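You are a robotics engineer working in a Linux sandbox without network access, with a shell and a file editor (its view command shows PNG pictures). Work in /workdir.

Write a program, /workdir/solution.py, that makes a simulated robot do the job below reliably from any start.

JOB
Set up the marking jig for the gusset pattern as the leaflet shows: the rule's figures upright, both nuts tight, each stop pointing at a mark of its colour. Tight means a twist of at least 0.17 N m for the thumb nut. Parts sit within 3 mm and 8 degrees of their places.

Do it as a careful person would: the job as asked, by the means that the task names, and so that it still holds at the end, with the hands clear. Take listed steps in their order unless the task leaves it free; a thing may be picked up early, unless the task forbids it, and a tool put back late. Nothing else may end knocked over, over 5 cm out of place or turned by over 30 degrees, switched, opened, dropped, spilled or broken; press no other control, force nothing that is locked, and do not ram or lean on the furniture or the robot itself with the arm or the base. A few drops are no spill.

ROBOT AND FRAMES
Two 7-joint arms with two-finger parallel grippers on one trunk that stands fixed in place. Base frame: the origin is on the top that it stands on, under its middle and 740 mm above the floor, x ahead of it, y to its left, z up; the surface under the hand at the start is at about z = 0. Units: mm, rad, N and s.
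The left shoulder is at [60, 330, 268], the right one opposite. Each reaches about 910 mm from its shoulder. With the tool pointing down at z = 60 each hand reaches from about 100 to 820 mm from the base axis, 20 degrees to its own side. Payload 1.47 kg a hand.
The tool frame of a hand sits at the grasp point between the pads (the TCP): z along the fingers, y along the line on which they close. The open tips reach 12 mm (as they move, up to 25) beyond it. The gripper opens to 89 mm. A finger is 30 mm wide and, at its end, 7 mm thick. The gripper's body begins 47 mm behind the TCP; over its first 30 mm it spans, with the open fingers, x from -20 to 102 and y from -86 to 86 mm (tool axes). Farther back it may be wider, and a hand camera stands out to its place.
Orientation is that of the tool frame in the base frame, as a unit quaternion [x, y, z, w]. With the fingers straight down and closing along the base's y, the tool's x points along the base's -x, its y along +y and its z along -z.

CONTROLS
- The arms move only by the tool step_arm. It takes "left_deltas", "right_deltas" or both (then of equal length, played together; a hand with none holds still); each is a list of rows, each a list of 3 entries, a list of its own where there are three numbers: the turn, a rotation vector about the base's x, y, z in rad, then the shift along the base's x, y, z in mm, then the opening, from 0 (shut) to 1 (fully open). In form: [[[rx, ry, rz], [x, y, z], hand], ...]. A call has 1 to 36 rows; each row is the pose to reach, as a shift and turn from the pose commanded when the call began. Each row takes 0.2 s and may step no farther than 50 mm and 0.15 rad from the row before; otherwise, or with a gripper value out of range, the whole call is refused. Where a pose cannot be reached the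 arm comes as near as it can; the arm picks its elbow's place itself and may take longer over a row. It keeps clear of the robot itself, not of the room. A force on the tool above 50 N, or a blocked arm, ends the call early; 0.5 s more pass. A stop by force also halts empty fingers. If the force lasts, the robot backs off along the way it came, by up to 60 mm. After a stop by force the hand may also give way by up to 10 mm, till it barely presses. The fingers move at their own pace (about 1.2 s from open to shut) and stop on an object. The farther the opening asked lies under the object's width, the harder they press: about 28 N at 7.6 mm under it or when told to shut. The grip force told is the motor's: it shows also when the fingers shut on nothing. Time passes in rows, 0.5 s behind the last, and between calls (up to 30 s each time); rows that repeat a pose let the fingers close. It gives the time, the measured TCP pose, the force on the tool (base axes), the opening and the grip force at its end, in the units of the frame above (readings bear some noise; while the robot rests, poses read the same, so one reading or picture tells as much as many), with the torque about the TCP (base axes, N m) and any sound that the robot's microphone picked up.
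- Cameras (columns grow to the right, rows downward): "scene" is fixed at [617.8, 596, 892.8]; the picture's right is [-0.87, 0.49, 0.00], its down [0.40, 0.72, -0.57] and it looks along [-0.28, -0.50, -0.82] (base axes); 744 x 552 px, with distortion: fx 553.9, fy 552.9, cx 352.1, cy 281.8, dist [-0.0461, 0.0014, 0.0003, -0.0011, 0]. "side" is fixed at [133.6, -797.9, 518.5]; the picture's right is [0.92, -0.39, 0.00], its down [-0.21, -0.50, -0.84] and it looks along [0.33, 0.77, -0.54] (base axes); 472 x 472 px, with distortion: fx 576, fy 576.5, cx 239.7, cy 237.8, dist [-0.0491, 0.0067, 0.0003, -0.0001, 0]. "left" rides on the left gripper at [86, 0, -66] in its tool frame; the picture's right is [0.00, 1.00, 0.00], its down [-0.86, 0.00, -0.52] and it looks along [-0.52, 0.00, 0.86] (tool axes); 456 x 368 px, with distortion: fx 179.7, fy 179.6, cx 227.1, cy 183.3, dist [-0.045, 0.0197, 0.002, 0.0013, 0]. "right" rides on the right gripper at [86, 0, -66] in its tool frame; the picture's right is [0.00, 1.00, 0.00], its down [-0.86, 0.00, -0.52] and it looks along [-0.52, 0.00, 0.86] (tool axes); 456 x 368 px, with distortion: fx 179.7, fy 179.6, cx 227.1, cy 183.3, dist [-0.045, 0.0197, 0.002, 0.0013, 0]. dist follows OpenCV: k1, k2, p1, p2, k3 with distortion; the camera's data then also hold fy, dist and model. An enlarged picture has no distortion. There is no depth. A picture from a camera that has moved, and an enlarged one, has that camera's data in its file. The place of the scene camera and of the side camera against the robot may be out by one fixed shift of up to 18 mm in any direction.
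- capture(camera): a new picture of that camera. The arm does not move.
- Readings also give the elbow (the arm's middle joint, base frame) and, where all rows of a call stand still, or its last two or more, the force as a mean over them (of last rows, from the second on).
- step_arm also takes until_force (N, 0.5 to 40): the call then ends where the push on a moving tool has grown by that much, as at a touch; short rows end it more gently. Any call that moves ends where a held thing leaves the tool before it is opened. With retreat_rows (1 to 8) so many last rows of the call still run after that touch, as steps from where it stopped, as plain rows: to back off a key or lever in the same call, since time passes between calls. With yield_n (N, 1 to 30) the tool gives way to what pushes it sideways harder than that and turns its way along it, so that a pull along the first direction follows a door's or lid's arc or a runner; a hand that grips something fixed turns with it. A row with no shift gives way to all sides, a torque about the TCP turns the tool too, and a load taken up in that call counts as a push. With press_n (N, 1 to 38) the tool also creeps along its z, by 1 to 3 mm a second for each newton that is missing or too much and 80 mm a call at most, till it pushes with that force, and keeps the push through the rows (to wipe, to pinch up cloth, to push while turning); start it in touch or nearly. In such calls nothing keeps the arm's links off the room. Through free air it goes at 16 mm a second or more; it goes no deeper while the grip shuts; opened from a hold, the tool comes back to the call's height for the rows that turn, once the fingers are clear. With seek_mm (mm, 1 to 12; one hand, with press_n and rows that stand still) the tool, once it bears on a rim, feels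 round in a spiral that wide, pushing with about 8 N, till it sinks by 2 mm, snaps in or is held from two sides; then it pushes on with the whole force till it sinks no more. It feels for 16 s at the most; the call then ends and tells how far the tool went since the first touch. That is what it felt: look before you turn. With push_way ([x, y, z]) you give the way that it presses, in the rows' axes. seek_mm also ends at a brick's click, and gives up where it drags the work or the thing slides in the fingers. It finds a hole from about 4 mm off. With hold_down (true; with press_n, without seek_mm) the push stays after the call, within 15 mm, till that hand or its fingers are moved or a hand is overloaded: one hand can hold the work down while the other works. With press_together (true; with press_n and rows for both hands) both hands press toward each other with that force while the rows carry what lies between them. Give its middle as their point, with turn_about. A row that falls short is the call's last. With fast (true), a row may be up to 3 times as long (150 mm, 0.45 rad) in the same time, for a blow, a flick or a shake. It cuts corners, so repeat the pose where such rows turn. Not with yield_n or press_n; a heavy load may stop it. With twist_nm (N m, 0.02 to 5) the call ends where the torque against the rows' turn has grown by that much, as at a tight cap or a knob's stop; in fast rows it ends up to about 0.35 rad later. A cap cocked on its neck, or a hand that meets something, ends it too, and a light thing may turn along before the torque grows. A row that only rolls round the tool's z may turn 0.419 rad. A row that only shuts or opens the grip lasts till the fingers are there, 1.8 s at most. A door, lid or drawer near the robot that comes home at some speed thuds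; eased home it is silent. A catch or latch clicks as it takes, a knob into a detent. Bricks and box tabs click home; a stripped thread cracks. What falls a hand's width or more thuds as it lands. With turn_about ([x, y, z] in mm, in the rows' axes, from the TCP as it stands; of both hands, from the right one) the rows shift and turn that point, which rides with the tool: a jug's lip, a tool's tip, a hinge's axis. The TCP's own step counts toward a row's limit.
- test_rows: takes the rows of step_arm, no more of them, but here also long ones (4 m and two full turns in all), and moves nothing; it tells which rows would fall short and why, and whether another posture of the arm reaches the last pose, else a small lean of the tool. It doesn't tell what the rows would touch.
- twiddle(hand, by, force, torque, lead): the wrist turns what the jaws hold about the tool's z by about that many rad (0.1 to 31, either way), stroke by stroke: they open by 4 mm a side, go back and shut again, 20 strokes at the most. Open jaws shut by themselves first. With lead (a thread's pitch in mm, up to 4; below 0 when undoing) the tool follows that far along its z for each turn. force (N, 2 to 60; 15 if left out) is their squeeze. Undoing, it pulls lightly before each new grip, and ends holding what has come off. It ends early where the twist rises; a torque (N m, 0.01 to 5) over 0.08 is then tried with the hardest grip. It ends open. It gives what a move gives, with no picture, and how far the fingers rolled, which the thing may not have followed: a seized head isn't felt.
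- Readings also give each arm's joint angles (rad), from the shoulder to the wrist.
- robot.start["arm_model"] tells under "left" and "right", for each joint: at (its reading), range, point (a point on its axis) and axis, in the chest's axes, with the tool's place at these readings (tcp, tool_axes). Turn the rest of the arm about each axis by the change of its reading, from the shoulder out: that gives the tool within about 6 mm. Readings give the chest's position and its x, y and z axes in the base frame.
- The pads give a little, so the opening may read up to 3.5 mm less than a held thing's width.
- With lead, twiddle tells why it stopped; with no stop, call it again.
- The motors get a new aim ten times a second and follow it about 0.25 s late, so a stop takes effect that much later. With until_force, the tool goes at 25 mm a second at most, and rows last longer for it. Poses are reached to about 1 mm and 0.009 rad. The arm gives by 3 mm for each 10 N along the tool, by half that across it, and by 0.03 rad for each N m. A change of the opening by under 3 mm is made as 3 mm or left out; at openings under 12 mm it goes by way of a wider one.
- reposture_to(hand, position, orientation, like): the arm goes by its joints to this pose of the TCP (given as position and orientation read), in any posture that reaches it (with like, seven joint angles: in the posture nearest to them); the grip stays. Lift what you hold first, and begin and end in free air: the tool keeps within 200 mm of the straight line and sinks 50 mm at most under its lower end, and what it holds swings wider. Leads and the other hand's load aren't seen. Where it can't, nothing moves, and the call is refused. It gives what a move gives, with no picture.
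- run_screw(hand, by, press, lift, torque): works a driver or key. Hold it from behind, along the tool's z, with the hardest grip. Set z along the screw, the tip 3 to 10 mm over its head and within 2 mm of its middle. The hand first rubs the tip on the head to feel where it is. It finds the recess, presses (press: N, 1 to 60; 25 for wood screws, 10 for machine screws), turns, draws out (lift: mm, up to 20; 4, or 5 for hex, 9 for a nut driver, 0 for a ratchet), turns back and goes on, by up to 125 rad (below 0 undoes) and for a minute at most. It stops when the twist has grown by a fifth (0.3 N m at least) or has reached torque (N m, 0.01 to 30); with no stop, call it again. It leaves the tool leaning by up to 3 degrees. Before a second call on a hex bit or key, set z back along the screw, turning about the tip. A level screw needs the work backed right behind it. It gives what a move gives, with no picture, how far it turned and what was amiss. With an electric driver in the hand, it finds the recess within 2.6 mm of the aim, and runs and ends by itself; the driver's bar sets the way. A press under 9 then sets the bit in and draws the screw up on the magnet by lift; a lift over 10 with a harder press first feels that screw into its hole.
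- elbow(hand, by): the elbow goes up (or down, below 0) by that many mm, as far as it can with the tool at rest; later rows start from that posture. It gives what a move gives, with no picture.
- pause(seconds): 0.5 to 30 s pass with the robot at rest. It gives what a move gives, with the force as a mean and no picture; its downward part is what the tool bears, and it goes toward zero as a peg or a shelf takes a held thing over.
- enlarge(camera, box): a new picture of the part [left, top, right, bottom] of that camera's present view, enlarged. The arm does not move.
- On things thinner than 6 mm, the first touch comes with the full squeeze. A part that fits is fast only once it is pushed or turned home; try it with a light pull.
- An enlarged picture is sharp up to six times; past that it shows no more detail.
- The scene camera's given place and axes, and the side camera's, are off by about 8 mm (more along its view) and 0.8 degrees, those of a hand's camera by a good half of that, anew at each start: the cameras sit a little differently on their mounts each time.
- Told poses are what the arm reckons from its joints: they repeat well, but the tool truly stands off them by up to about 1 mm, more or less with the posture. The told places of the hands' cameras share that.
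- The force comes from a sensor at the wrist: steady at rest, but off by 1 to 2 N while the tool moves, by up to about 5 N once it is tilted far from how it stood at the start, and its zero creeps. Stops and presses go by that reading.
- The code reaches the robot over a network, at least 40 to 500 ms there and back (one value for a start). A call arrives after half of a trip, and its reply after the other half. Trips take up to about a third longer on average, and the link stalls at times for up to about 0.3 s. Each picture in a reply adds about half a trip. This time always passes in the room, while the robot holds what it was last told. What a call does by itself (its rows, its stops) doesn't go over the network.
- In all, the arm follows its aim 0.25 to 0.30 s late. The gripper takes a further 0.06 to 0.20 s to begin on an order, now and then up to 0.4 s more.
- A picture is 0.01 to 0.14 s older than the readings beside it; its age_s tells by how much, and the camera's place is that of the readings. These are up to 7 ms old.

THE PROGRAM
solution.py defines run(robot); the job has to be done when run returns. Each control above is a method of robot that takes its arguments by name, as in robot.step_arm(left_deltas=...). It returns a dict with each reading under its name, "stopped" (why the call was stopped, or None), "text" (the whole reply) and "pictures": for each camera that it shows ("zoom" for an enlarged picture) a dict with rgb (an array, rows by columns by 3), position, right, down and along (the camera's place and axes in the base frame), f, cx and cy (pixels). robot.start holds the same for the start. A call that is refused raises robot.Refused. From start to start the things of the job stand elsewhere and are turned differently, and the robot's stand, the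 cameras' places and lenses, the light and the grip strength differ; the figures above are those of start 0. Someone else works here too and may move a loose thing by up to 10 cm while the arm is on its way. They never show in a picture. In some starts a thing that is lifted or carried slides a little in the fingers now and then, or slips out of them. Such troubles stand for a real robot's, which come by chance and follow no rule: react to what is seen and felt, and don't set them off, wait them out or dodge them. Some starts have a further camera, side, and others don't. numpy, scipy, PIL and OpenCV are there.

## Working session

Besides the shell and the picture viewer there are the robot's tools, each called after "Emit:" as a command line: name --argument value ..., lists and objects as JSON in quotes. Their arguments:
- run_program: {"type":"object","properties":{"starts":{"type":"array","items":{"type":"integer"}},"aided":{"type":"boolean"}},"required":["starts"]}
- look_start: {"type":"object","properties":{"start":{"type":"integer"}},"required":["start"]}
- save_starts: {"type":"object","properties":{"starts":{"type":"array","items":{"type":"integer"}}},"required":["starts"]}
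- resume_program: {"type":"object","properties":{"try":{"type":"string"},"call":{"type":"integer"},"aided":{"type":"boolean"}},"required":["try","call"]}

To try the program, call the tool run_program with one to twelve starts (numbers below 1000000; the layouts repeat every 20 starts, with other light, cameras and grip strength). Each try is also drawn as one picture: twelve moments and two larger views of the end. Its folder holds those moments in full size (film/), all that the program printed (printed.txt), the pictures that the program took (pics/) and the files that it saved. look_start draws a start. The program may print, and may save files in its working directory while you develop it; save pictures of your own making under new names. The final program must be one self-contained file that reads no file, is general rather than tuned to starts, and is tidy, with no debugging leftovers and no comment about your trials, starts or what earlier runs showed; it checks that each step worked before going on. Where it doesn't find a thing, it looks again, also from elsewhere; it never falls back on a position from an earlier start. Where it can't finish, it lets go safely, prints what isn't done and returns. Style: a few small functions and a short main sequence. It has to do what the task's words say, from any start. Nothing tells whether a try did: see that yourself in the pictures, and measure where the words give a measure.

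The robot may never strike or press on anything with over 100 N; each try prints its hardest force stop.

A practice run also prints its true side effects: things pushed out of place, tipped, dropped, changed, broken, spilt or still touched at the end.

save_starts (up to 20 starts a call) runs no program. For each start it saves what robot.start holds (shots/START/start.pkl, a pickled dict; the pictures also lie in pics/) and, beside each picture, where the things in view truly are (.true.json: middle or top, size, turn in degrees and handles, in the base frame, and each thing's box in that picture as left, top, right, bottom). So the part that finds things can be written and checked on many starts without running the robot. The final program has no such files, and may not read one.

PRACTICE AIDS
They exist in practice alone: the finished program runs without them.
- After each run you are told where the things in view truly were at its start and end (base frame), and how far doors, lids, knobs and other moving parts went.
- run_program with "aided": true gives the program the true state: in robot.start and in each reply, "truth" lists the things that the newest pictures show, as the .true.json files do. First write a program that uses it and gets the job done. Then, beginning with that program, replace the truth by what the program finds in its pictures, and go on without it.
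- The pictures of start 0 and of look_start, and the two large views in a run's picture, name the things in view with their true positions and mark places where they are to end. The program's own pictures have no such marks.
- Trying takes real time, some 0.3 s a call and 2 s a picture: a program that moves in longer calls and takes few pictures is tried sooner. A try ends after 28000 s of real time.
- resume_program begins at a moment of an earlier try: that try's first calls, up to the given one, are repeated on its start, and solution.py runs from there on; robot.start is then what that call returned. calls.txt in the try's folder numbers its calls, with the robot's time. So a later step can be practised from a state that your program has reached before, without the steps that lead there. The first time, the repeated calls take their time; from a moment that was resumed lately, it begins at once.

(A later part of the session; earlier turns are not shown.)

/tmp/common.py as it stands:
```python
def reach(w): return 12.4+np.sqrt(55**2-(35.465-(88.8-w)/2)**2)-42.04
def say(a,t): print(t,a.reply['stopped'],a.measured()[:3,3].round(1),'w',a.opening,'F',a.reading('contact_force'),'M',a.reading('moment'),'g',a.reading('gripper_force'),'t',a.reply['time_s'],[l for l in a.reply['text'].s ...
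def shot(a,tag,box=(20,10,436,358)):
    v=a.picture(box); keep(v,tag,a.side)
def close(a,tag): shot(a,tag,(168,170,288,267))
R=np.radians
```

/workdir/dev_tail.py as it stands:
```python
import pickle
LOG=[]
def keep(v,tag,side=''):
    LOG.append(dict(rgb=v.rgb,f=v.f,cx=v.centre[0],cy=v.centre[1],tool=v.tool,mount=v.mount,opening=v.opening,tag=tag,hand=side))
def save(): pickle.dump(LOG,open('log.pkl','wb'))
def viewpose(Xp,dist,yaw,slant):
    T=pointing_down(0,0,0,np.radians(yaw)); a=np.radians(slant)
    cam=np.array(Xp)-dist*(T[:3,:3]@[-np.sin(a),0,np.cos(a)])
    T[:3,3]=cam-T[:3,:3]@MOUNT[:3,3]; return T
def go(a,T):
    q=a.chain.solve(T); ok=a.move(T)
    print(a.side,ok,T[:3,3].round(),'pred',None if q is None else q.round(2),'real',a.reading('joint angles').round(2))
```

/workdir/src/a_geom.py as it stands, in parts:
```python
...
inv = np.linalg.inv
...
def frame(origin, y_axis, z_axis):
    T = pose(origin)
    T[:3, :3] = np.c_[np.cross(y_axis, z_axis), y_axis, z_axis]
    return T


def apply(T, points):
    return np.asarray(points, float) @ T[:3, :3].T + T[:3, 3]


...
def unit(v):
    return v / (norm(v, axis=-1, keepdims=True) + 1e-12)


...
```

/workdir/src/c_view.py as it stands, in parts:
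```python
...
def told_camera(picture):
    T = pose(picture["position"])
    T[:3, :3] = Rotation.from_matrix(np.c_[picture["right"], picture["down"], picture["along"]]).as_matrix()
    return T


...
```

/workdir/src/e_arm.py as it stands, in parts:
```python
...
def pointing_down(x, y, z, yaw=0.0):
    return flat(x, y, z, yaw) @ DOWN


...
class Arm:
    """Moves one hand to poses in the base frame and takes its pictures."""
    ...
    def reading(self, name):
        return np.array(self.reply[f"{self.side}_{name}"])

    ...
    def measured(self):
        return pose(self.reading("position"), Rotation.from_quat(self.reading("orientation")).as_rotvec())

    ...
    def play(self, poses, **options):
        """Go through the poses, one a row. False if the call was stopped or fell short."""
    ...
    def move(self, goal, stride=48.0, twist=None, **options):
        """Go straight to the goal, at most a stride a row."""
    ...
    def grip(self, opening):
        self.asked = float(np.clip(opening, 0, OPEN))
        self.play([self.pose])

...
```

Emit:
run_program --starts '[0,2,3,4,5,6,7,8,10,11,14,18]' --aided true

```text
start 0: the program ran to its end; ended at 106 s after 86 calls; force stops 0; side effects: none; picture: runs/009_start0/film.png
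truly, at the start (base frame, mm): marking jig middle [400.0, 20.0, 18.0], turned -90.0 degrees; gusset pattern middle [425.0, 448.0, 22.0], turned -9.0 degrees; inch rule middle [414.0, 371.0, 23.0], turned -9.0 degrees; end fence middle [385.0, 315.0, 24.0], turned -99.0 degrees; short pencil middle [296.0, 328.0, 61.0], turned -99.0 degrees; try square middle [253.0, -263.0, 17.0], turned -127.0 degrees; brass weight middle [250.0, -348.0, 25.0], turned -103.0 degrees; brass weight middle [347.0, -285.0, 25.0], turned -66.0 degrees; red notch stop middle [413.0, -289.0, 25.0], turned -93.0 degrees; yellow notch stop middle [519.0, -257.0, 23.0], turned -72.0 degrees; red notch stop middle [514.0, -400.0, 21.0], turned 177.0 degrees; blue notch stop middle [416.0, -239.0, 25.0], turned -93.0 degrees; red notch stop middle [489.0, -293.0, 25.0], turned -93.0 degrees; yellow notch stop middle [441.0, -369.0, 15.0], turned 145.0 degrees; blue notch stop middle [524.0, -343.0, 23.0], turned 143.0 degrees; thumb nut middle [474.0, 301.0, 20.0], turned -99.0 degrees
truly, at the end (base frame, mm): marking jig middle [400.0, 20.0, 18.0], turned -90.0 degrees; gusset pattern middle [425.0, 448.0, 22.0], turned -9.0 degrees; inch rule middle [414.0, 371.0, 23.0], turned -9.0 degrees; end fence middle [385.0, 315.0, 24.0], turned -99.0 degrees; short pencil middle [296.0, 328.0, 61.0], turned -99.0 degrees; try square middle [253.0, -263.0, 17.0], turned -127.0 degrees; brass weight middle [250.0, -348.0, 25.0], turned -103.0 degrees; brass weight middle [347.0, -285.0, 25.0], turned -66.0 degrees; red notch stop middle [413.0, -289.0, 25.0], turned -93.0 degrees; yellow notch stop middle [519.0, -257.0, 23.0], turned -72.0 degrees; red notch stop middle [514.0, -400.0, 21.0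], turned 177.0 degrees; blue notch stop middle [416.0, -239.0, 25.0], turned -93.0 degrees; red notch stop middle [489.0, -293.0, 25.0], turned -93.0 degrees; yellow notch stop middle [441.0, -369.0, 15.0], turned 145.0 degrees; blue notch stop middle [524.0, -343.0, 23.0], turned 143.0 degrees; thumb nut middle [474.0, 301.0, 20.0], turned -99.0 degrees
True
True
left True [ 1.1 -0.  -0.6  2.2 -0.   0.9 -2.4]
left True [ 1.  -0.1 -0.5  2.3 -0.1  0.9 -0.8]
left True [ 0.9 -0.1 -0.3  2.3 -0.1  0.9  0.9]
left True [ 0.8 -0.  -0.2  2.2 -0.   0.9  2.4]
left True [ 1.1 -0.8 -0.9  2.4 -0.6  1.4 -1.4]
left True [ 0.8 -0.3 -0.8  2.2 -0.3  1.2  0.2]
left True [ 0.2 -0.5 -0.4  2.4 -0.2  1.2  2.2]
right True [ 1.6  0.1 -1.1  2.1  0.1  1.  -2.5]
right True [ 1.7 -0.1 -1.1  2.3 -0.1  0.9 -0.7]
right True [ 1.5 -0.1 -0.8  2.3 -0.1  0.9  0.9]
right True [ 1.6  0.1 -0.9  2.1  0.1  1.   2.3]
right True [ 1.6 -1.1 -1.   2.3 -0.8  1.7 -1.2]
right True [ 1.4 -0.6 -1.1  2.1 -0.6  1.3  0.5]
right True [ 0.7 -0.6 -0.6  2.4 -0.4  1.3  2.3]
real 93.99207377433777

start 2: the program ran to its end; ended at 75 s after 86 calls; force stops 0; side effects: none; picture: runs/009_start2/film.png
truly, at the start (base frame, mm): marking jig middle [332.0, 148.0, 18.0], turned 155.0 degrees; gusset pattern middle [364.0, 541.0, 22.0], turned -9.0 degrees; inch rule middle [352.0, 464.0, 23.0], turned -9.0 degrees; end fence middle [275.0, 394.0, 21.0], turned 81.0 degrees; short pencil middle [234.0, 422.0, 61.0], turned -99.0 degrees; try square middle [226.0, -222.0, 17.0], turned -81.0 degrees; brass weight middle [236.0, -322.0, 25.0], turned -81.0 degrees; brass weight middle [316.0, -269.0, 25.0], turned 74.0 degrees; red notch stop middle [326.0, -213.0, 23.0], turned -74.0 degrees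; yellow notch stop middle [437.0, -89.0, 16.0], turned -148.0 degrees; red notch stop middle [445.0, -318.0, 23.0], turned 53.0 degrees; blue notch stop middle [362.0, -160.0, 25.0], turned -81.0 degrees; red notch stop middle [546.0, -150.0, 16.0], turned 104.0 degrees; yellow notch stop middle [378.0, -259.0, 25.0], turned -81.0 degrees; blue notch stop middle [453.0, -247.0, 25.0], turned -81.0 degrees; thumb nut middle [383.0, 355.0, 12.0], turned 171.0 degrees
truly, at the end (base frame, mm): marking jig middle [332.0, 148.0, 18.0], turned 155.0 degrees; gusset pattern middle [364.0, 541.0, 22.0], turned -9.0 degrees; inch rule middle [352.0, 464.0, 23.0], turned -9.0 degrees; end fence middle [275.0, 394.0, 21.0], turned 81.0 degrees; short pencil middle [234.0, 422.0, 61.0], turned -99.0 degrees; try square middle [226.0, -222.0, 17.0], turned -81.0 degrees; brass weight middle [236.0, -322.0, 25.0], turned -81.0 degrees; brass weight middle [316.0, -269.0, 25.0], turned 74.0 degrees; red notch stop middle [326.0, -213.0, 23.0], turned -74.0 degrees; yellow notch stop middle [437.0, -89.0, 16.0], turned -148.0 degrees; red notch stop middle [445.0, -318.0, 23.0], turned 53.0 degrees; blue notch stop middle [362.0, -160.0, 25.0], turned -81.0 degrees; red notch stop middle [546.0, -150.0, 16.0], turned 104.0 degrees; yellow notch stop middle [378.0, -259.0, 25.0], turned -81.0 degrees; blue notch stop middle [453.0, -247.0, 25.0], turned -81.0 degrees; thumb nut middle [383.0, 355.0, 12.0], turned 171.0 degrees
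True
True
left True [ 0.7 -0.  -0.1  2.2 -0.   0.9 -2.4]
left True [ 0.6 -0.2 -0.   2.4 -0.   0.9 -0.8]
left True [ 0.5 -0.2  0.2  2.4  0.   0.9  0.8]
left True [ 0.4 -0.   0.2  2.2  0.   0.9  2.4]
left True [ 0.7 -0.9 -0.7  2.5 -0.5  1.4 -1.4]
left True [ 0.2 -0.4 -0.6  2.3 -0.2  1.2  0.2]
left True [-0.3 -0.6 -0.2  2.5 -0.2  1.2  2.1]
right True [ 0.9  0.3 -0.1  1.8  0.   1.  -2.4]
right True [ 1.1  0.2 -0.2  1.9  0.1  1.  -0.9]
right True [ 1.3  0.2 -0.4  1.9  0.1  1.   0.8]
right True [ 1.4  0.4 -0.6  1.8  0.2  1.1  2.2]
right True [ 1.4 -0.8 -0.7  2.5 -0.5  1.4 -1.4]
right True [ 1.  -0.4 -0.6  2.3 -0.2  1.2  0.2]
right True [ 0.5 -0.6 -0.3  2.5 -0.2  1.2  2.1]
real 75.76541471481323

start 3: the program ran to its end; ended at 89 s after 87 calls; force stops 0; side effects: none; picture: runs/009_start3/film.png
truly, at the start (base frame, mm): marking jig middle [363.0, 258.0, 18.0], turned 2.0 degrees; gusset pattern middle [337.0, 600.0, 22.0], turned 0.0 degrees; inch rule middle [336.0, 522.0, 23.0], turned 0.0 degrees; end fence middle [316.0, 462.0, 24.0], turned -90.0 degrees; short pencil middle [226.0, 462.0, 61.0], turned -90.0 degrees; try square middle [248.0, -90.0, 17.0], turned 0.0 degrees; brass weight middle [418.0, -167.0, 25.0], turned 116.0 degrees; brass weight middle [325.0, -177.0, 25.0], turned 9.0 degrees; red notch stop middle [337.0, -51.0, 23.0], turned 180.0 degrees; yellow notch stop middle [429.0, 12.0, 23.0], turned -162.0 degrees; red notch stop middle [529.0, -209.0, 8.0], turned 6.0 degrees; blue notch stop middle [349.0, -16.0, 15.0], turned 4.0 degrees; red notch stop middle [424.0, -35.0, 15.0], turned -15.0 degrees; yellow notch stop middle [402.0, -109.0, 25.0], turned -80.0 degrees; blue notch stop middle [564.0,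 -78.0, 8.0], turned 67.0 degrees; thumb nut middle [406.0, 461.0, 20.0], turned -90.0 degrees
truly, at the end (base frame, mm): marking jig middle [363.0, 258.0, 18.0], turned 2.0 degrees; gusset pattern middle [337.0, 600.0, 22.0], turned 0.0 degrees; inch rule middle [336.0, 522.0, 23.0], turned 0.0 degrees; end fence middle [316.0, 462.0, 24.0], turned -90.0 degrees; short pencil middle [226.0, 462.0, 61.0], turned -90.0 degrees; try square middle [248.0, -90.0, 17.0], turned 0.0 degrees; brass weight middle [418.0, -167.0, 25.0], turned 116.0 degrees; brass weight middle [325.0, -177.0, 25.0], turned 9.0 degrees; red notch stop middle [337.0, -51.0, 23.0], turned 180.0 degrees; yellow notch stop middle [429.0, 12.0, 23.0], turned -162.0 degrees; red notch stop middle [529.0, -209.0, 8.0], turned 6.0 degrees; blue notch stop middle [349.0, -16.0, 15.0], turned 4.0 degrees; red notch stop middle [424.0, -35.0, 15.0], turned -15.0 degrees; yellow notch stop middle [402.0, -109.0, 25.0], turned -80.0 degrees; blue notch stop middle [564.0, -78.0, 8.0], turned 67.0 degrees; thumb nut middle [406.0, 461.0, 20.0], turned -90.0 degrees
True
True
left True [ 0.9 -0.6 -0.8  2.6 -0.5  1.1 -2. ]
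left True [ 0.5 -0.7 -0.4  2.7 -0.3  1.  -0.6]
left True [ 0.2 -0.6 -0.   2.7 -0.   1.   0.9]
left True [-0.1 -0.5  0.3  2.6  0.1  1.   2.3]
left True [ 0.5 -0.8 -0.8  2.4 -0.5  1.4 -1.4]
left True [ 0.1 -0.4 -0.7  2.3 -0.2  1.2  0.2]
left True [-0.4 -0.6 -0.3  2.5 -0.2  1.2  2.1]
right True [ 1.   1.2  0.3  0.4 -0.3  1.6 -2.3]
right True [ 1.1  0.8  0.   1.1 -0.   1.3 -0.8]
right True [ 1.3  0.8 -0.2  1.1  0.1  1.3  0.8]
right True [ 1.2  1.1 -0.4  0.5  0.3  1.6  2.3]
right True [ 0.9 -0.3 -0.2  2.3 -0.1  1.2 -1.9]
right True [ 0.7 -0.  -0.1  2.   0.   1.2 -0. ]
right True [ 0.6 -0.3 -0.1  2.3 -0.   1.2  2. ]
real 87.05781054496765

start 4: the program ran to its end; ended at 106 s after 86 calls; force stops 0; side effects: none; picture: runs/009_start4/film.png
truly, at the start (base frame, mm): marking jig middle [316.0, 20.0, 18.0], turned -96.0 degrees; gusset pattern middle [332.0, 435.0, 22.0], turned 5.0 degrees; inch rule middle [339.0, 357.0, 23.0], turned 5.0 degrees; end fence middle [267.0, 291.0, 18.0], turned 172.0 degrees; short pencil middle [235.0, 287.0, 61.0], turned -85.0 degrees; try square middle [220.0, -309.0, 17.0], turned -146.0 degrees; brass weight middle [275.0, -422.0, 25.0], turned 52.0 degrees; brass weight middle [378.0, -401.0, 25.0], turned -107.0 degrees; red notch stop middle [323.0, -305.0, 23.0], turned -102.0 degrees; yellow notch stop middle [445.0, -234.0, 25.0], turned -81.0 degrees; red notch stop middle [442.0, -443.0, 16.0], turned 73.0 degrees; blue notch stop middle [370.0, -246.0, 25.0], turned -81.0 degrees; red notch stop middle [486.0, -297.0, 23.0], turned -80.0 degrees; yellow notch stop middle [443.0, -359.0, 23.0], turned 143.0 degrees; blue notch stop middle [547.0, -367.0, 16.0], turned 139.0 degrees; thumb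 nut middle [414.0, 304.0, 20.0], turned -85.0 degrees
truly, at the end (base frame, mm): marking jig middle [316.0, 20.0, 18.0], turned -96.0 degrees; gusset pattern middle [332.0, 435.0, 22.0], turned 5.0 degrees; inch rule middle [339.0, 357.0, 23.0], turned 5.0 degrees; end fence middle [267.0, 291.0, 18.0], turned 172.0 degrees; short pencil middle [235.0, 287.0, 61.0], turned -85.0 degrees; try square middle [220.0, -309.0, 17.0], turned -146.0 degrees; brass weight middle [275.0, -422.0, 25.0], turned 52.0 degrees; brass weight middle [378.0, -401.0, 25.0], turned -107.0 degrees; red notch stop middle [323.0, -305.0, 23.0], turned -102.0 degrees; yellow notch stop middle [445.0, -234.0, 25.0], turned -81.0 degrees; red notch stop middle [442.0, -443.0, 16.0], turned 73.0 degrees; blue notch stop middle [370.0, -246.0, 25.0], turned -81.0 degrees; red notch stop middle [486.0, -297.0, 23.0], turned -80.0 degrees; yellow notch stop middle [443.0, -359.0, 23.0], turned 143.0 degrees; blue notch stop middle [547.0, -367.0, 16.0], turned 139.0 degrees; thumb nut middle [414.0, 304.0, 20.0], turned -85.0 degrees
True
True
left True [ 0.8 -0.2 -0.2  2.4 -0.1  0.9 -2.4]
left True [ 0.6 -0.3 -0.   2.5 -0.   0.9 -0.8]
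left True [ 0.4 -0.3  0.3  2.5  0.1  0.9  0.7]
left True [ 0.2 -0.2  0.5  2.4  0.1  0.9  2.3]
left True [ 0.8 -0.9 -0.5  2.6 -0.4  1.4 -1.5]
left True [ 0.2 -0.5 -0.3  2.4 -0.2  1.2  0.1]
left True [-0.3 -0.8  0.   2.6  0.   1.3  1.9]
right True [ 1.8 -0.3 -1.   2.4 -0.3  1.  -2.1]
right True [ 1.4 -0.4 -0.7  2.5 -0.3  1.  -0.6]
right True [ 1.2 -0.3 -0.3  2.5 -0.1  0.9  0.9]
right True [ 1.  -0.2 -0.2  2.4 -0.   0.9  2.4]
right True [ 1.3 -1.  -0.8  2.4 -0.7  1.5 -1.3]
right True [ 1.  -0.5 -0.9  2.3 -0.4  1.2  0.3]
right True [ 0.4 -0.6 -0.4  2.5 -0.3  1.3  2.2]
real 93.60134625434875

start 5: the program ran to its end; ended at 112 s after 86 calls; force stops 0; side effects: none; picture: runs/009_start5/film.png
truly, at the start (base frame, mm): marking jig middle [400.0, 20.0, 18.0], turned -90.0 degrees; gusset pattern middle [372.0, 435.0, 22.0], turned -3.0 degrees; inch rule middle [369.0, 358.0, 23.0], turned -3.0 degrees; end fence middle [346.0, 298.0, 24.0], turned -93.0 degrees; short pencil middle [256.0, 302.0, 61.0], turned -93.0 degrees; try square middle [314.0, -347.0, 17.0], turned 14.0 degrees; brass weight middle [215.0, -308.0, 25.0], turned 50.0 degrees; brass weight middle [348.0, -411.0, 25.0], turned 86.0 degrees; red notch stop middle [392.0, -318.0, 25.0], turned -79.0 degrees; yellow notch stop middle [486.0, -245.0, 21.0], turned 11.0 degrees; red notch stop middle [442.0, -403.0, 15.0], turned -170.0 degrees; blue notch stop middle [410.0, -245.0, 23.0], turned -45.0 degrees; red notch stop middle [433.0, -282.0, 23.0], turned -85.0 degrees; yellow notch stop middle [401.0, -367.0, 25.0], turned -79.0 degrees; blue notch stop middle [550.0, -377.0, 16.0], turned 34.0 degrees; thumb nut middle [429.0, 309.0, 15.0], turned 73.0 degrees
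truly, at the end (base frame, mm): marking jig middle [400.0, 20.0, 18.0], turned -90.0 degrees; gusset pattern middle [372.0, 435.0, 22.0], turned -3.0 degrees; inch rule middle [369.0, 358.0, 23.0], turned -3.0 degrees; end fence middle [346.0, 298.0, 24.0], turned -93.0 degrees; short pencil middle [256.0, 302.0, 61.0], turned -93.0 degrees; try square middle [314.0, -347.0, 17.0], turned 14.0 degrees; brass weight middle [215.0, -308.0, 25.0], turned 50.0 degrees; brass weight middle [348.0, -411.0, 25.0], turned 86.0 degrees; red notch stop middle [392.0, -318.0, 25.0], turned -79.0 degrees; yellow notch stop middle [486.0, -245.0, 21.0], turned 11.0 degrees; red notch stop middle [442.0, -403.0, 15.0], turned -170.0 degrees; blue notch stop middle [410.0, -245.0, 23.0], turned -45.0 degrees; red notch stop middle [433.0, -282.0, 23.0], turned -85.0 degrees; yellow notch stop middle [401.0, -367.0, 25.0], turned -79.0 degrees; blue notch stop middle [550.0, -377.0, 16.0], turned 34.0 degrees; thumb nut middle [429.0, 309.0, 15.0], turned 73.0 degrees
True
True
left True [ 1.1 -0.  -0.6  2.2 -0.   0.9 -2.4]
left True [ 1.  -0.1 -0.5  2.3 -0.1  0.9 -0.8]
left True [ 0.9 -0.1 -0.3  2.3 -0.1  0.9  0.9]
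left True [ 0.8 -0.  -0.3  2.2 -0.   0.9  2.4]
left True [ 1.2 -1.  -0.8  2.5 -0.6  1.5 -1.3]
left True [ 0.7 -0.5 -0.7  2.3 -0.3  1.2  0.3]
left True [ 0.1 -0.7 -0.3  2.5 -0.2  1.3  2.1]
right True [ 1.7  0.2 -1.2  2.1  0.2  1.  -2.5]
right True [ 1.7 -0.1 -1.2  2.3 -0.2  0.9 -0.7]
right True [ 1.6 -0.1 -1.   2.3 -0.1  0.9  0.9]
right True [ 1.6  0.1 -1.   2.1  0.1  1.   2.3]
right True [ 1.6 -1.2 -0.9  2.4 -0.9  1.7 -1.1]
right True [ 1.3 -0.7 -1.1  2.2 -0.6  1.4  0.5]
right True [ 0.6 -0.7 -0.6  2.5 -0.4  1.3  2.3]
real 97.48015642166138

start 6: the program ran to its end; ended at 85 s after 86 calls; force stops 0; side effects: none; picture: runs/009_start6/film.png
truly, at the start (base frame, mm): marking jig middle [328.0, 36.0, 18.0], turned -157.0 degrees; gusset pattern middle [363.0, 421.0, 22.0], turned 10.0 degrees; inch rule middle [377.0, 344.0, 23.0], turned 10.0 degrees; end fence middle [232.0, 240.0, 19.0], turned -39.0 degrees; short pencil middle [280.0, 265.0, 61.0], turned -80.0 degrees; try square middle [223.0, -244.0, 17.0], turned -95.0 degrees; brass weight middle [314.0, -257.0, 25.0], turned 26.0 degrees; brass weight middle [255.0, -339.0, 25.0], turned -89.0 degrees; red notch stop middle [381.0, -261.0, 25.0], turned -96.0 degrees; yellow notch stop middle [457.0, -192.0, 23.0], turned 122.0 degrees; red notch stop middle [511.0, -422.0, 15.0], turned -158.0 degrees; blue notch stop middle [365.0, -184.0, 23.0], turned -105.0 degrees; red notch stop middle [488.0, -243.0, 22.0], turned 175.0 degrees; yellow notch stop middle [396.0, -335.0, 23.0], turned -174.0 degrees; blue notch stop middle [452.0, -318.0, 25.0], turned -96.0 degrees; thumb nut middle [446.0, 284.0, 15.0], turned -51.0 degrees
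truly, at the end (base frame, mm): marking jig middle [328.0, 36.0, 18.0], turned -157.0 degrees; gusset pattern middle [363.0, 421.0, 22.0], turned 10.0 degrees; inch rule middle [377.0, 344.0, 23.0], turned 10.0 degrees; end fence middle [232.0, 240.0, 19.0], turned -39.0 degrees; short pencil middle [280.0, 265.0, 61.0], turned -80.0 degrees; try square middle [223.0, -244.0, 17.0], turned -95.0 degrees; brass weight middle [314.0, -257.0, 25.0], turned 26.0 degrees; brass weight middle [255.0, -339.0, 25.0], turned -89.0 degrees; red notch stop middle [381.0, -261.0, 25.0], turned -96.0 degrees; yellow notch stop middle [457.0, -192.0, 23.0], turned 122.0 degrees; red notch stop middle [511.0, -422.0, 15.0], turned -158.0 degrees; blue notch stop middle [365.0, -184.0, 23.0], turned -105.0 degrees; red notch stop middle [488.0, -243.0, 22.0], turned 175.0 degrees; yellow notch stop middle [396.0, -335.0, 23.0], turned -174.0 degrees; blue notch stop middle [452.0, -318.0, 25.0], turned -96.0 degrees; thumb nut middle [446.0, 284.0, 15.0], turned -51.0 degrees
True
True
left True [ 1.1  0.1 -0.5  2.1  0.1  1.  -2.4]
left True [ 1.1 -0.  -0.5  2.2 -0.   0.9 -0.8]
left True [ 1.1 -0.  -0.3  2.2 -0.   0.9  0.8]
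left True [ 1.   0.1 -0.3  2.1  0.   1.   2.4]
left True [ 1.2 -1.  -0.8  2.5 -0.6  1.5 -1.3]
left True [ 0.8 -0.5 -0.7  2.3 -0.3  1.2  0.3]
left True [ 0.2 -0.7 -0.3  2.5 -0.2  1.3  2.2]
right True [ 1.5  0.  -0.7  2.2  0.   1.  -2.4]
right True [ 1.4 -0.1 -0.5  2.3 -0.1  0.9 -0.8]
right True [ 1.4 -0.1 -0.4  2.3 -0.1  0.9  0.9]
right True [ 1.3  0.  -0.3  2.2  0.   0.9  2.4]
right True [ 1.4 -1.  -0.8  2.4 -0.6  1.5 -1.3]
right True [ 1.1 -0.5 -0.8  2.3 -0.3  1.2  0.3]
right True [ 0.5 -0.6 -0.4  2.5 -0.2  1.3  2.2]
real 81.88369655609131

start 7: the program ran to its end; ended at 99 s after 86 calls; force stops 0; side effects: none; picture: runs/009_start7/film.png
truly, at the start (base frame, mm): marking jig middle [329.0, -157.0, 18.0], turned 169.0 degrees; gusset pattern middle [283.0, 193.0, 22.0], turned 18.0 degrees; inch rule middle [307.0, 119.0, 23.0], turned 18.0 degrees; end fence middle [307.0, 56.0, 24.0], turned -72.0 degrees; short pencil middle [221.0, 28.0, 61.0], turned -72.0 degrees; try square middle [273.0, -485.0, 17.0], turned -137.0 degrees; brass weight middle [433.0, -572.0, 25.0], turned -50.0 degrees; brass weight middle [266.0, -597.0, 25.0], turned -25.0 degrees; red notch stop middle [408.0, -475.0, 25.0], turned -83.0 degrees; yellow notch stop middle [479.0, -341.0, 16.0], turned 113.0 degrees; red notch stop middle [534.0, -571.0, 23.0], turned 147.0 degrees; blue notch stop middle [403.0, -425.0, 25.0], turned -83.0 degrees; red notch stop middle [577.0, -500.0, 8.0], turned -165.0 degrees; yellow notch stop middle [414.0, -524.0, 25.0], turned -83.0 degrees; blue notch stop middle [490.0, -515.0, 25.0], turned -83.0 degrees; thumb nut middle [406.0, 77.0, 15.0], turned 122.0 degrees
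truly, at the end (base frame, mm): marking jig middle [329.0, -157.0, 18.0], turned 169.0 degrees; gusset pattern middle [283.0, 193.0, 22.0], turned 18.0 degrees; inch rule middle [307.0, 119.0, 23.0], turned 18.0 degrees; end fence middle [307.0, 56.0, 24.0], turned -72.0 degrees; short pencil middle [221.0, 28.0, 61.0], turned -72.0 degrees; try square middle [273.0, -485.0, 17.0], turned -137.0 degrees; brass weight middle [433.0, -572.0, 25.0], turned -50.0 degrees; brass weight middle [266.0, -597.0, 25.0], turned -25.0 degrees; red notch stop middle [408.0, -475.0, 25.0], turned -83.0 degrees; yellow notch stop middle [479.0, -341.0, 16.0], turned 113.0 degrees; red notch stop middle [534.0, -571.0, 23.0], turned 147.0 degrees; blue notch stop middle [403.0, -425.0, 25.0], turned -83.0 degrees; red notch stop middle [577.0, -500.0, 8.0], turned -165.0 degrees; yellow notch stop middle [414.0, -524.0, 25.0], turned -83.0 degrees; blue notch stop middle [490.0, -515.0, 25.0], turned -83.0 degrees; thumb nut middle [406.0, 77.0, 15.0], turned 122.0 degrees
True
True
left True [ 0.9  0.5  0.2  1.5 -0.1  1.1 -2.3]
left True [ 1.1  0.4 -0.1  1.7  0.   1.1 -0.8]
left True [ 1.4  0.4 -0.3  1.7  0.1  1.1  0.8]
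left True [ 1.5  0.5 -0.5  1.5  0.3  1.1  2.2]
left True [ 1.6 -0.7 -0.6  2.5 -0.4  1.3 -1.6]
left True [ 1.1 -0.3 -0.4  2.3 -0.1  1.2  0.1]
left True [ 0.7 -0.6 -0.1  2.5 -0.1  1.2  2. ]
right True [ 1.5 -0.4 -1.1  2.4 -0.5  1.  -2. ]
right True [ 1.1 -0.4 -0.7  2.5 -0.3  1.  -0.6]
right True [ 0.8 -0.3 -0.4  2.5 -0.2  0.9  1. ]
right True [ 0.6 -0.2 -0.2  2.4 -0.1  0.9  2.4]
right True [ 1.  -0.8 -1.   2.2 -0.6  1.4 -1.4]
right True [ 0.8 -0.1 -1.2  2.  -0.2  1.2  0.1]
right True [ 0.2 -0.4 -0.7  2.3 -0.3  1.2  2.2]
real 91.45964431762695

start 8: the program ran to its end; ended at 78 s after 86 calls; force stops 0; side effects: none; picture: runs/009_start8/film.png
truly, at the start (base frame, mm): marking jig middle [329.0, 70.0, 18.0], turned -120.0 degrees; gusset pattern middle [351.0, 483.0, 22.0], turned 3.0 degrees; inch rule middle [355.0, 405.0, 23.0], turned 3.0 degrees; end fence middle [191.0, 336.0, 21.0], turned 42.0 degrees; short pencil middle [248.0, 340.0, 61.0], turned -87.0 degrees; try square middle [203.0, -227.0, 17.0], turned -96.0 degrees; brass weight middle [312.0, -346.0, 25.0], turned 63.0 degrees; brass weight middle [272.0, -245.0, 25.0], turned 10.0 degrees; red notch stop middle [345.0, -252.0, 25.0], turned -96.0 degrees; yellow notch stop middle [404.0, -216.0, 23.0], turned 13.0 degrees; red notch stop middle [411.0, -359.0, 25.0], turned -96.0 degrees; blue notch stop middle [351.0, -202.0, 25.0], turned -96.0 degrees; red notch stop middle [489.0, -285.0, 16.0], turned -6.0 degrees; yellow notch stop middle [340.0, -301.0, 25.0], turned -96.0 degrees; blue notch stop middle [393.0, -308.0, 23.0], turned 83.0 degrees; thumb nut middle [389.0, 328.0, 14.0], turned -113.0 degrees
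truly, at the end (base frame, mm): marking jig middle [329.0, 70.0, 18.0], turned -120.0 degrees; gusset pattern middle [351.0, 483.0, 22.0], turned 3.0 degrees; inch rule middle [355.0, 405.0, 23.0], turned 3.0 degrees; end fence middle [191.0, 336.0, 21.0], turned 42.0 degrees; short pencil middle [248.0, 340.0, 61.0], turned -87.0 degrees; try square middle [203.0, -227.0, 17.0], turned -96.0 degrees; brass weight middle [312.0, -346.0, 25.0], turned 63.0 degrees; brass weight middle [272.0, -245.0, 25.0], turned 10.0 degrees; red notch stop middle [345.0, -252.0, 25.0], turned -96.0 degrees; yellow notch stop middle [404.0, -216.0, 23.0], turned 13.0 degrees; red notch stop middle [411.0, -359.0, 25.0], turned -96.0 degrees; blue notch stop middle [351.0, -202.0, 25.0], turned -96.0 degrees; red notch stop middle [489.0, -285.0, 16.0], turned -6.0 degrees; yellow notch stop middle [340.0, -301.0, 25.0], turned -96.0 degrees; blue notch stop middle [393.0, -308.0, 23.0], turned 83.0 degrees; thumb nut middle [389.0, 328.0, 14.0], turned -113.0 degrees
True
True
left True [ 0.7 -0.1 -0.2  2.3 -0.   0.9 -2.4]
left True [ 0.5 -0.3 -0.   2.5 -0.   0.9 -0.8]
left True [ 0.4 -0.3  0.2  2.5  0.1  0.9  0.8]
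left True [ 0.2 -0.1  0.4  2.3  0.1  0.9  2.4]
left True [ 0.6 -0.8 -0.5  2.5 -0.4  1.4 -1.5]
left True [ 0.2 -0.4 -0.4  2.4 -0.2  1.2  0.1]
left True [-0.4 -0.7 -0.   2.6 -0.   1.3  2. ]
right True [ 1.6 -0.2 -0.8  2.3 -0.1  0.9 -2.3]
right True [ 1.4 -0.3 -0.5  2.5 -0.2  0.9 -0.7]
right True [ 1.2 -0.3 -0.3  2.5 -0.1  0.9  0.9]
right True [ 1.  -0.1 -0.1  2.3 -0.   0.9  2.4]
right True [ 1.5 -1.1 -0.7  2.5 -0.6  1.6 -1.2]
right True [ 1.  -0.6 -0.7  2.4 -0.4  1.3  0.4]
right True [ 0.4 -0.7 -0.3  2.6 -0.2  1.3  2.1]
real 75.65902137756348

start 10: the program ran to its end; ended at 108 s after 86 calls; force stops 0; side effects: none; picture: runs/009_start10/film.png
truly, at the start (base frame, mm): marking jig middle [277.0, 141.0, 18.0], turned 166.0 degrees; gusset pattern middle [351.0, 637.0, 22.0], turned -1.0 degrees; inch rule middle [350.0, 559.0, 23.0], turned -1.0 degrees; end fence middle [180.0, 504.0, 21.0], turned -136.0 degrees; short pencil middle [239.0, 500.0, 61.0], turned -91.0 degrees; try square middle [216.0, -99.0, 17.0], turned -91.0 degrees; brass weight middle [204.0, -181.0, 25.0], turned -60.0 degrees; brass weight middle [364.0, -210.0, 25.0], turned -166.0 degrees; red notch stop middle [279.0, -87.0, 23.0], turned -42.0 degrees; yellow notch stop middle [465.0, -56.0, 23.0], turned -112.0 degrees; red notch stop middle [435.0, -213.0, 25.0], turned -91.0 degrees; blue notch stop middle [397.0, -36.0, 20.0], turned 131.0 degrees; red notch stop middle [412.0, -107.0, 23.0], turned 124.0 degrees; yellow notch stop middle [360.0, -162.0, 25.0], turned -91.0 degrees; blue notch stop middle [507.0, -135.0, 16.0], turned 139.0 degrees; thumb nut middle [418.0, 480.0, 14.0], turned -116.0 degrees
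truly, at the end (base frame, mm): marking jig middle [277.0, 141.0, 18.0], turned 166.0 degrees; gusset pattern middle [351.0, 637.0, 22.0], turned -1.0 degrees; inch rule middle [350.0, 559.0, 23.0], turned -1.0 degrees; end fence middle [180.0, 504.0, 21.0], turned -136.0 degrees; short pencil middle [239.0, 500.0, 61.0], turned -91.0 degrees; try square middle [216.0, -99.0, 17.0], turned -91.0 degrees; brass weight middle [204.0, -181.0, 25.0], turned -60.0 degrees; brass weight middle [364.0, -210.0, 25.0], turned -166.0 degrees; red notch stop middle [279.0, -87.0, 23.0], turned -42.0 degrees; yellow notch stop middle [465.0, -56.0, 23.0], turned -112.0 degrees; red notch stop middle [435.0, -213.0, 25.0], turned -91.0 degrees; blue notch stop middle [397.0, -36.0, 20.0], turned 131.0 degrees; red notch stop middle [412.0, -107.0, 23.0], turned 124.0 degrees; yellow notch stop middle [360.0, -162.0, 25.0], turned -91.0 degrees; blue notch stop middle [507.0, -135.0, 16.0], turned 139.0 degrees; thumb nut middle [418.0, 480.0, 14.0], turned -116.0 degrees
True
True
left True [ 1.3 -0.2 -0.6  2.4 -0.1  0.9 -2.3]
left True [ 1.1 -0.3 -0.4  2.5 -0.2  0.9 -0.7]
left True [ 0.9 -0.3 -0.1  2.5 -0.   0.9  0.9]
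left True [ 0.7 -0.2  0.1  2.4  0.   0.9  2.4]
left True [ 0.9 -1.  -1.   2.3 -0.8  1.6 -1.2]
left True [ 0.6 -0.5 -1.1  2.1 -0.5  1.3  0.4]
left True [-0.1 -0.6 -0.6  2.4 -0.3  1.2  2.3]
right True [ 0.6  0.3  0.4  1.9 -0.1  1.  -2.3]
right True [ 0.7  0.1  0.2  2.  -0.   1.  -0.8]
right True [ 0.8  0.1  0.2  2.  -0.   1.   0.8]
right True [ 0.9  0.3  0.1  1.9 -0.   1.   2.4]
right True [ 1.  -0.5 -0.2  2.4 -0.1  1.2 -1.9]
right True [ 0.6 -0.2 -0.   2.2 -0.   1.2  0. ]
right True [ 0.3 -0.5  0.1  2.4  0.1  1.2  1.9]
real 93.38311910629272

start 11: the program ran to its end; ended at 83 s after 86 calls; force stops 0; side effects: none; picture: runs/009_start11/film.png
truly, at the start (base frame, mm): marking jig middle [267.0, 89.0, 18.0], turned 41.0 degrees; gusset pattern middle [352.0, 501.0, 22.0], turned -13.0 degrees; inch rule middle [334.0, 425.0, 23.0], turned -13.0 degrees; end fence middle [301.0, 371.0, 24.0], turned -103.0 degrees; short pencil middle [213.0, 392.0, 61.0], turned -103.0 degrees; try square middle [260.0, -218.0, 17.0], turned -123.0 degrees; brass weight middle [248.0, -334.0, 25.0], turned 68.0 degrees; brass weight middle [346.0, -355.0, 25.0], turned -153.0 degrees; red notch stop middle [328.0, -271.0, 23.0], turned -88.0 degrees; yellow notch stop middle [545.0, -173.0, 8.0], turned 88.0 degrees; red notch stop middle [426.0, -370.0, 23.0], turned 91.0 degrees; blue notch stop middle [414.0, -202.0, 23.0], turned 179.0 degrees; red notch stop middle [530.0, -246.0, 16.0], turned -93.0 degrees; yellow notch stop middle [374.0, -306.0, 25.0], turned -95.0 degrees; blue notch stop middle [409.0, -316.0, 15.0], turned -34.0 degrees; thumb nut middle [389.0, 351.0, 20.0], turned -103.0 degrees
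truly, at the end (base frame, mm): marking jig middle [267.0, 89.0, 18.0], turned 41.0 degrees; gusset pattern middle [352.0, 501.0, 22.0], turned -13.0 degrees; inch rule middle [334.0, 425.0, 23.0], turned -13.0 degrees; end fence middle [301.0, 371.0, 24.0], turned -103.0 degrees; short pencil middle [213.0, 392.0, 61.0], turned -103.0 degrees; try square middle [260.0, -218.0, 17.0], turned -123.0 degrees; brass weight middle [248.0, -334.0, 25.0], turned 68.0 degrees; brass weight middle [346.0, -355.0, 25.0], turned -153.0 degrees; red notch stop middle [328.0, -271.0, 23.0], turned -88.0 degrees; yellow notch stop middle [545.0, -173.0, 8.0], turned 88.0 degrees; red notch stop middle [426.0, -370.0, 23.0], turned 91.0 degrees; blue notch stop middle [414.0, -202.0, 23.0], turned 179.0 degrees; red notch stop middle [530.0, -246.0, 16.0], turned -93.0 degrees; yellow notch stop middle [374.0, -306.0, 25.0], turned -95.0 degrees; blue notch stop middle [409.0, -316.0, 15.0], turned -34.0 degrees; thumb nut middle [389.0, 351.0, 20.0], turned -103.0 degrees
True
True
left True [ 1.  -0.5 -0.5  2.6 -0.3  1.  -2.2]
left True [ 0.7 -0.6 -0.2  2.7 -0.1  1.  -0.7]
left True [ 0.4 -0.6  0.2  2.7  0.1  1.   0.7]
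left True [ 0.  -0.5  0.6  2.6  0.3  1.   2.2]
left True [ 0.6 -0.9 -0.6  2.6 -0.5  1.4 -1.4]
left True [ 0.2 -0.5 -0.4  2.4 -0.2  1.2  0.2]
left True [-0.4 -0.8 -0.1  2.6 -0.1  1.3  2. ]
right True [ 1.4 -0.1 -0.2  2.3 -0.   0.9 -2.4]
right True [ 1.3 -0.2 -0.1  2.4 -0.   0.9 -0.8]
right True [ 1.1 -0.2  0.2  2.4  0.   0.9  0.8]
right True [ 1.  -0.1  0.3  2.3  0.   0.9  2.4]
right True [ 1.3 -0.8 -0.7  2.5 -0.5  1.4 -1.4]
right True [ 0.9 -0.4 -0.6  2.3 -0.2  1.2  0.2]
right True [ 0.3 -0.6 -0.3  2.5 -0.2  1.2  2.1]
real 81.93221974372864

start 14: the program ran to its end; ended at 116 s after 86 calls; force stops 0; side effects: none; picture: runs/009_start14/film.png
truly, at the start (base frame, mm): marking jig middle [334.0, 176.0, 18.0], turned 175.0 degrees; gusset pattern middle [376.0, 564.0, 22.0], turned 1.0 degrees; inch rule middle [379.0, 486.0, 23.0], turned 1.0 degrees; end fence middle [350.0, 388.0, 20.0], turned 46.0 degrees; short pencil middle [270.0, 423.0, 61.0], turned -89.0 degrees; try square middle [271.0, -135.0, 17.0], turned 95.0 degrees; brass weight middle [297.0, -237.0, 25.0], turned 103.0 degrees; brass weight middle [368.0, -119.0, 25.0], turned -103.0 degrees; red notch stop middle [422.0, -136.0, 25.0], turned -92.0 degrees; yellow notch stop middle [504.0, -68.0, 25.0], turned 35.0 degrees; red notch stop middle [508.0, -282.0, 13.0], turned 69.0 degrees; blue notch stop middle [422.0, -40.0, 16.0], turned -11.0 degrees; red notch stop middle [531.0, -136.0, 23.0], turned 22.0 degrees; yellow notch stop middle [420.0, -186.0, 25.0], turned -92.0 degrees; blue notch stop middle [496.0, -189.0, 25.0], turned -92.0 degrees; thumb nut middle [445.0, 405.0, 16.0], turned -69.0 degrees
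truly, at the end (base frame, mm): marking jig middle [334.0, 176.0, 18.0], turned 175.0 degrees; gusset pattern middle [376.0, 564.0, 22.0], turned 1.0 degrees; inch rule middle [379.0, 486.0, 23.0], turned 1.0 degrees; end fence middle [350.0, 388.0, 20.0], turned 46.0 degrees; short pencil middle [270.0, 423.0, 61.0], turned -89.0 degrees; try square middle [271.0, -135.0, 17.0], turned 95.0 degrees; brass weight middle [297.0, -237.0, 25.0], turned 103.0 degrees; brass weight middle [368.0, -119.0, 25.0], turned -103.0 degrees; red notch stop middle [422.0, -136.0, 25.0], turned -92.0 degrees; yellow notch stop middle [504.0, -68.0, 25.0], turned 35.0 degrees; red notch stop middle [508.0, -282.0, 13.0], turned 69.0 degrees; blue notch stop middle [422.0, -40.0, 16.0], turned -11.0 degrees; red notch stop middle [531.0, -136.0, 23.0], turned 22.0 degrees; yellow notch stop middle [420.0, -186.0, 25.0], turned -92.0 degrees; blue notch stop middle [496.0, -189.0, 25.0], turned -92.0 degrees; thumb nut middle [445.0, 405.0, 16.0], turned -69.0 degrees
True
True
left True [ 1.8 -0.3 -1.3  2.3 -0.4  1.  -2.1]
left True [ 1.4 -0.3 -0.9  2.4 -0.3  1.  -0.6]
left True [ 1.1 -0.2 -0.6  2.4 -0.2  0.9  1. ]
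left True [ 1.  -0.1 -0.5  2.3 -0.1  0.9  2.5]
left True [ 1.1 -1.2 -0.9  2.4 -0.8  1.7 -1.1]
left True [ 0.9 -0.6 -1.1  2.2 -0.6  1.3  0.5]
left True [ 0.2 -0.6 -0.7  2.4 -0.4  1.3  2.3]
right True [ 0.7  0.5  0.3  1.5 -0.2  1.2 -2.3]
right True [ 0.8  0.4  0.1  1.7 -0.   1.1 -0.8]
right True [ 1.1  0.4 -0.2  1.7  0.1  1.1  0.8]
right True [ 1.2  0.5 -0.4  1.5  0.2  1.2  2.3]
right True [ 1.  -0.3 -0.4  2.3 -0.1  1.2 -1.8]
right True [ 0.7 -0.1 -0.3  2.  -0.   1.2  0. ]
right True [ 0.6 -0.3 -0.2  2.3 -0.1  1.2  2. ]
real 99.56903028488159

start 18: the program ran to its end; ended at 74 s after 86 calls; force stops 0; side effects: none; picture: runs/009_start18/film.png
truly, at the start (base frame, mm): marking jig middle [361.0, 89.0, 18.0], turned -177.0 degrees; gusset pattern middle [401.0, 600.0, 22.0], turned -6.0 degrees; inch rule middle [393.0, 522.0, 23.0], turned -6.0 degrees; end fence middle [540.0, 376.0, 15.0], turned 2.0 degrees; short pencil middle [277.0, 475.0, 61.0], turned -96.0 degrees; try square middle [247.0, -101.0, 17.0], turned -104.0 degrees; brass weight middle [301.0, -227.0, 25.0], turned -75.0 degrees; brass weight middle [363.0, -239.0, 25.0], turned -2.0 degrees; red notch stop middle [361.0, -101.0, 23.0], turned -114.0 degrees; yellow notch stop middle [536.0, -54.0, 27.0], turned 116.0 degrees; red notch stop middle [452.0, -279.0, 16.0], turned -70.0 degrees; blue notch stop middle [415.0, -33.0, 8.0], turned -13.0 degrees; red notch stop middle [489.0, -130.0, 25.0], turned -90.0 degrees; yellow notch stop middle [333.0, -158.0, 23.0], turned 58.0 degrees; blue notch stop middle [489.0, -180.0, 25.0], turned -90.0 degrees; thumb nut middle [431.0, 434.0, 17.0], turned -54.0 degrees
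truly, at the end (base frame, mm): marking jig middle [361.0, 89.0, 18.0], turned -177.0 degrees; gusset pattern middle [401.0, 600.0, 22.0], turned -6.0 degrees; inch rule middle [393.0, 522.0, 23.0], turned -6.0 degrees; end fence middle [540.0, 376.0, 15.0], turned 2.0 degrees; short pencil middle [277.0, 475.0, 61.0], turned -96.0 degrees; try square middle [247.0, -101.0, 17.0], turned -104.0 degrees; brass weight middle [301.0, -227.0, 25.0], turned -75.0 degrees; brass weight middle [363.0, -239.0, 25.0], turned -2.0 degrees; red notch stop middle [361.0, -101.0, 23.0], turned -114.0 degrees; yellow notch stop middle [536.0, -54.0, 27.0], turned 116.0 degrees; red notch stop middle [452.0, -279.0, 16.0], turned -70.0 degrees; blue notch stop middle [415.0, -33.0, 8.0], turned -13.0 degrees; red notch stop middle [489.0, -130.0, 25.0], turned -90.0 degrees; yellow notch stop middle [333.0, -158.0, 23.0], turned 58.0 degrees; blue notch stop middle [489.0, -180.0, 25.0], turned -90.0 degrees; thumb nut middle [431.0, 434.0, 17.0], turned -54.0 degrees
True
True
left True [ 1.8 -0.2 -1.1  2.3 -0.2  1.  -2.3]
left True [ 1.4 -0.3 -0.7  2.4 -0.2  1.  -0.6]
left True [ 1.3 -0.2 -0.5  2.4 -0.1  0.9  0.9]
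left True [ 1.1 -0.1 -0.3  2.3 -0.   0.9  2.4]
left True [ 1.1 -1.2 -1.   2.3 -0.9  1.7 -1.1]
left True [ 1.  -0.7 -1.3  2.1 -0.6  1.4  0.5]
left True [ 0.3 -0.6 -0.8  2.3 -0.4  1.3  2.3]
right True [ 0.6  0.2  0.2  2.  -0.1  1.  -2.3]
right True [ 0.7  0.1  0.2  2.1 -0.   0.9 -0.8]
right True [ 0.8  0.1  0.2  2.1 -0.   1.   0.8]
right True [ 0.9  0.2  0.1  2.  -0.   1.   2.4]
right True [ 0.9 -0.4 -0.2  2.4 -0.1  1.2 -1.9]
right True [ 0.6 -0.1 -0.1  2.1 -0.   1.2 -0. ]
right True [ 0.3 -0.4  0.   2.3  0.   1.2  2. ]
real 74.29972219467163
```

```bash
cd /workdir; ls runs; for d in runs/0{09,1?,20}_*; do echo $d $(grep -c False $d/printed.txt) $(tail -1 $d/printed.txt) $(tail -1 $d/calls.txt); done
```

```text
002_start0
003_start5
004_start0
005_start0
006_start15
007_start0
008_start0
009_start0
009_start10
009_start11
009_start14
009_start18
009_start2
009_start3
009_start4
009_start5
009_start6
009_start7
009_start8
runs/009_start0 0 real 93.99207377433777 86 105.9 s step_arm
runs/009_start10 0 real 93.38311910629272 86 107.8 s step_arm
runs/009_start11 0 real 81.93221974372864 86 82.6 s step_arm
runs/009_start14 0 real 99.56903028488159 86 115.7 s step_arm
runs/009_start18 0 real 74.29972219467163 86 73.9 s step_arm
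runs/009_start2 0 real 75.76541471481323 86 74.7 s step_arm
runs/009_start3 0 real 87.05781054496765 87 89.4 s step_arm
runs/009_start4 0 real 93.60134625434875 86 106.1 s step_arm
runs/009_start5 0 real 97.48015642166138 86 111.7 s step_arm
runs/009_start6 0 real 81.88369655609131 86 84.7 s step_arm
runs/009_start7 0 real 91.45964431762695 86 99.2 s step_arm
runs/009_start8 0 real 75.65902137756348 86 77.6 s step_arm
runs/01?_*
runs/020_*grep: runs/01?_*/printed.txt: No such file or directory
tail: cannot open 'runs/01?_*/printed.txt' for reading: No such file or directory
tail: cannot open 'runs/01?_*/calls.txt' for reading: No such file or directory
grep: runs/020_*/printed.txt: No such file or directory
tail: cannot open 'runs/020_*/printed.txt' for reading: No such file or directory
tail: cannot open 'runs/020_*/calls.txt' for reading: No such file or directory
```

```bash
cd /workdir
cat > /tmp/exp4.py <<'E'
def truth(robot,name):
    r=robot.capture(camera='scene')
    return [(t['centre'],t['yaw'],t['tilt']) for t in r['truth'] if name in t['name']]
def run(robot):
    L=Arm(robot,'left'); Rr=Arm(robot,'right')
    sc=robot.start['pictures']['scene']; C=told_camera(sc)
    L.move(pointing_down(230,560,280,R(90)))
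    P=np.array([400,-40,200.]); ray=unit(P-C[:3,3]); z=unit(C[:3,1]-ray*(C[:3,1]@ray))
    out=[]
    for y,w in ((ray,88.8),(ray,20),(np.cross(z,ray),20),(np.cross(z,ray),88.8),(-np.cross(z,ray),20),(-np.cross(z,ray),50)):
        Rr.asked=w; ok=Rr.move(frame(P,y,z)); Rr.play([Rr.pose]*5); print(ok,Rr.reading('joint angles').round(1))
        for back,half in ((10,62),(120,150)):
            q=apply(inv(C),P-z*back); u=np.array([sc['cx'],sc['cy']])+sc['f']*q[:2]/q[2]
            p=robot.enlarge(camera='scene',box=[u[0]-half,u[1]-half*.742,u[0]+half,u[1]+half*.742])['pictures']['zoom']
            out.append((p,Rr.measured(),Rr.opening))
    pickle.dump(out,open('hand.pkl','wb'))
    Rr.move(pointing_down(230,-560,280,R(-90)))
    # nut straight onto the bare stud after rule
    L.asked=44
    L.move(pointing_down(414,371,150,R(171))); L.move(pointing_down(414,371,43.6,R(171)),stride=25); L.grip(28)
    L.move(pointing_down(414,371,160,R(171))); L.move(pointing_down(423,20,160,R(90))); L.move(pointing_down(423,20,61,R(90)),stride=25)
    L.move(pointing_down(423,20,45.5,R(90)),stride=2,until_force=4); L.grip(38); L.move(pointing_down(423,20,160,R(90)))
    L.move(pointing_down(474,301,120,R(90))); L.move(pointing_down(474,301,43,R(90)),stride=25); L.grip(0)
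    L.move(pointing_down(474,301,140,R(90))); L.move(pointing_down(423,188,140,R(90))); L.move(pointing_down(423,188,69,R(90)),stride=25)
    L.move(pointing_down(423,188,50,R(90)),stride=1.5,until_force=4); say(L,'lower')
    def peek():
        r=robot.capture(camera='left'); print('   ',[(t['centre'],t['yaw'],t['tilt']) for t in r['truth'] if 'nut' in t['name']])
    peek()
    for by,tq in ((31,.2),(31,.2),(31,.2),(3,.2),(3,.25),(3,.3),(3,.4),(3,.5),(3,.7)):
        L.reply=robot.twiddle(hand='left',by=by,lead=1.0,torque=tq); say(L,'tw %g'%tq); peek()
    save()
E
cat src/a_geom.py src/c_view.py src/e_arm.py dev_tail.py /tmp/common.py /tmp/exp4.py > solution.py
```

```text
(no output)
```

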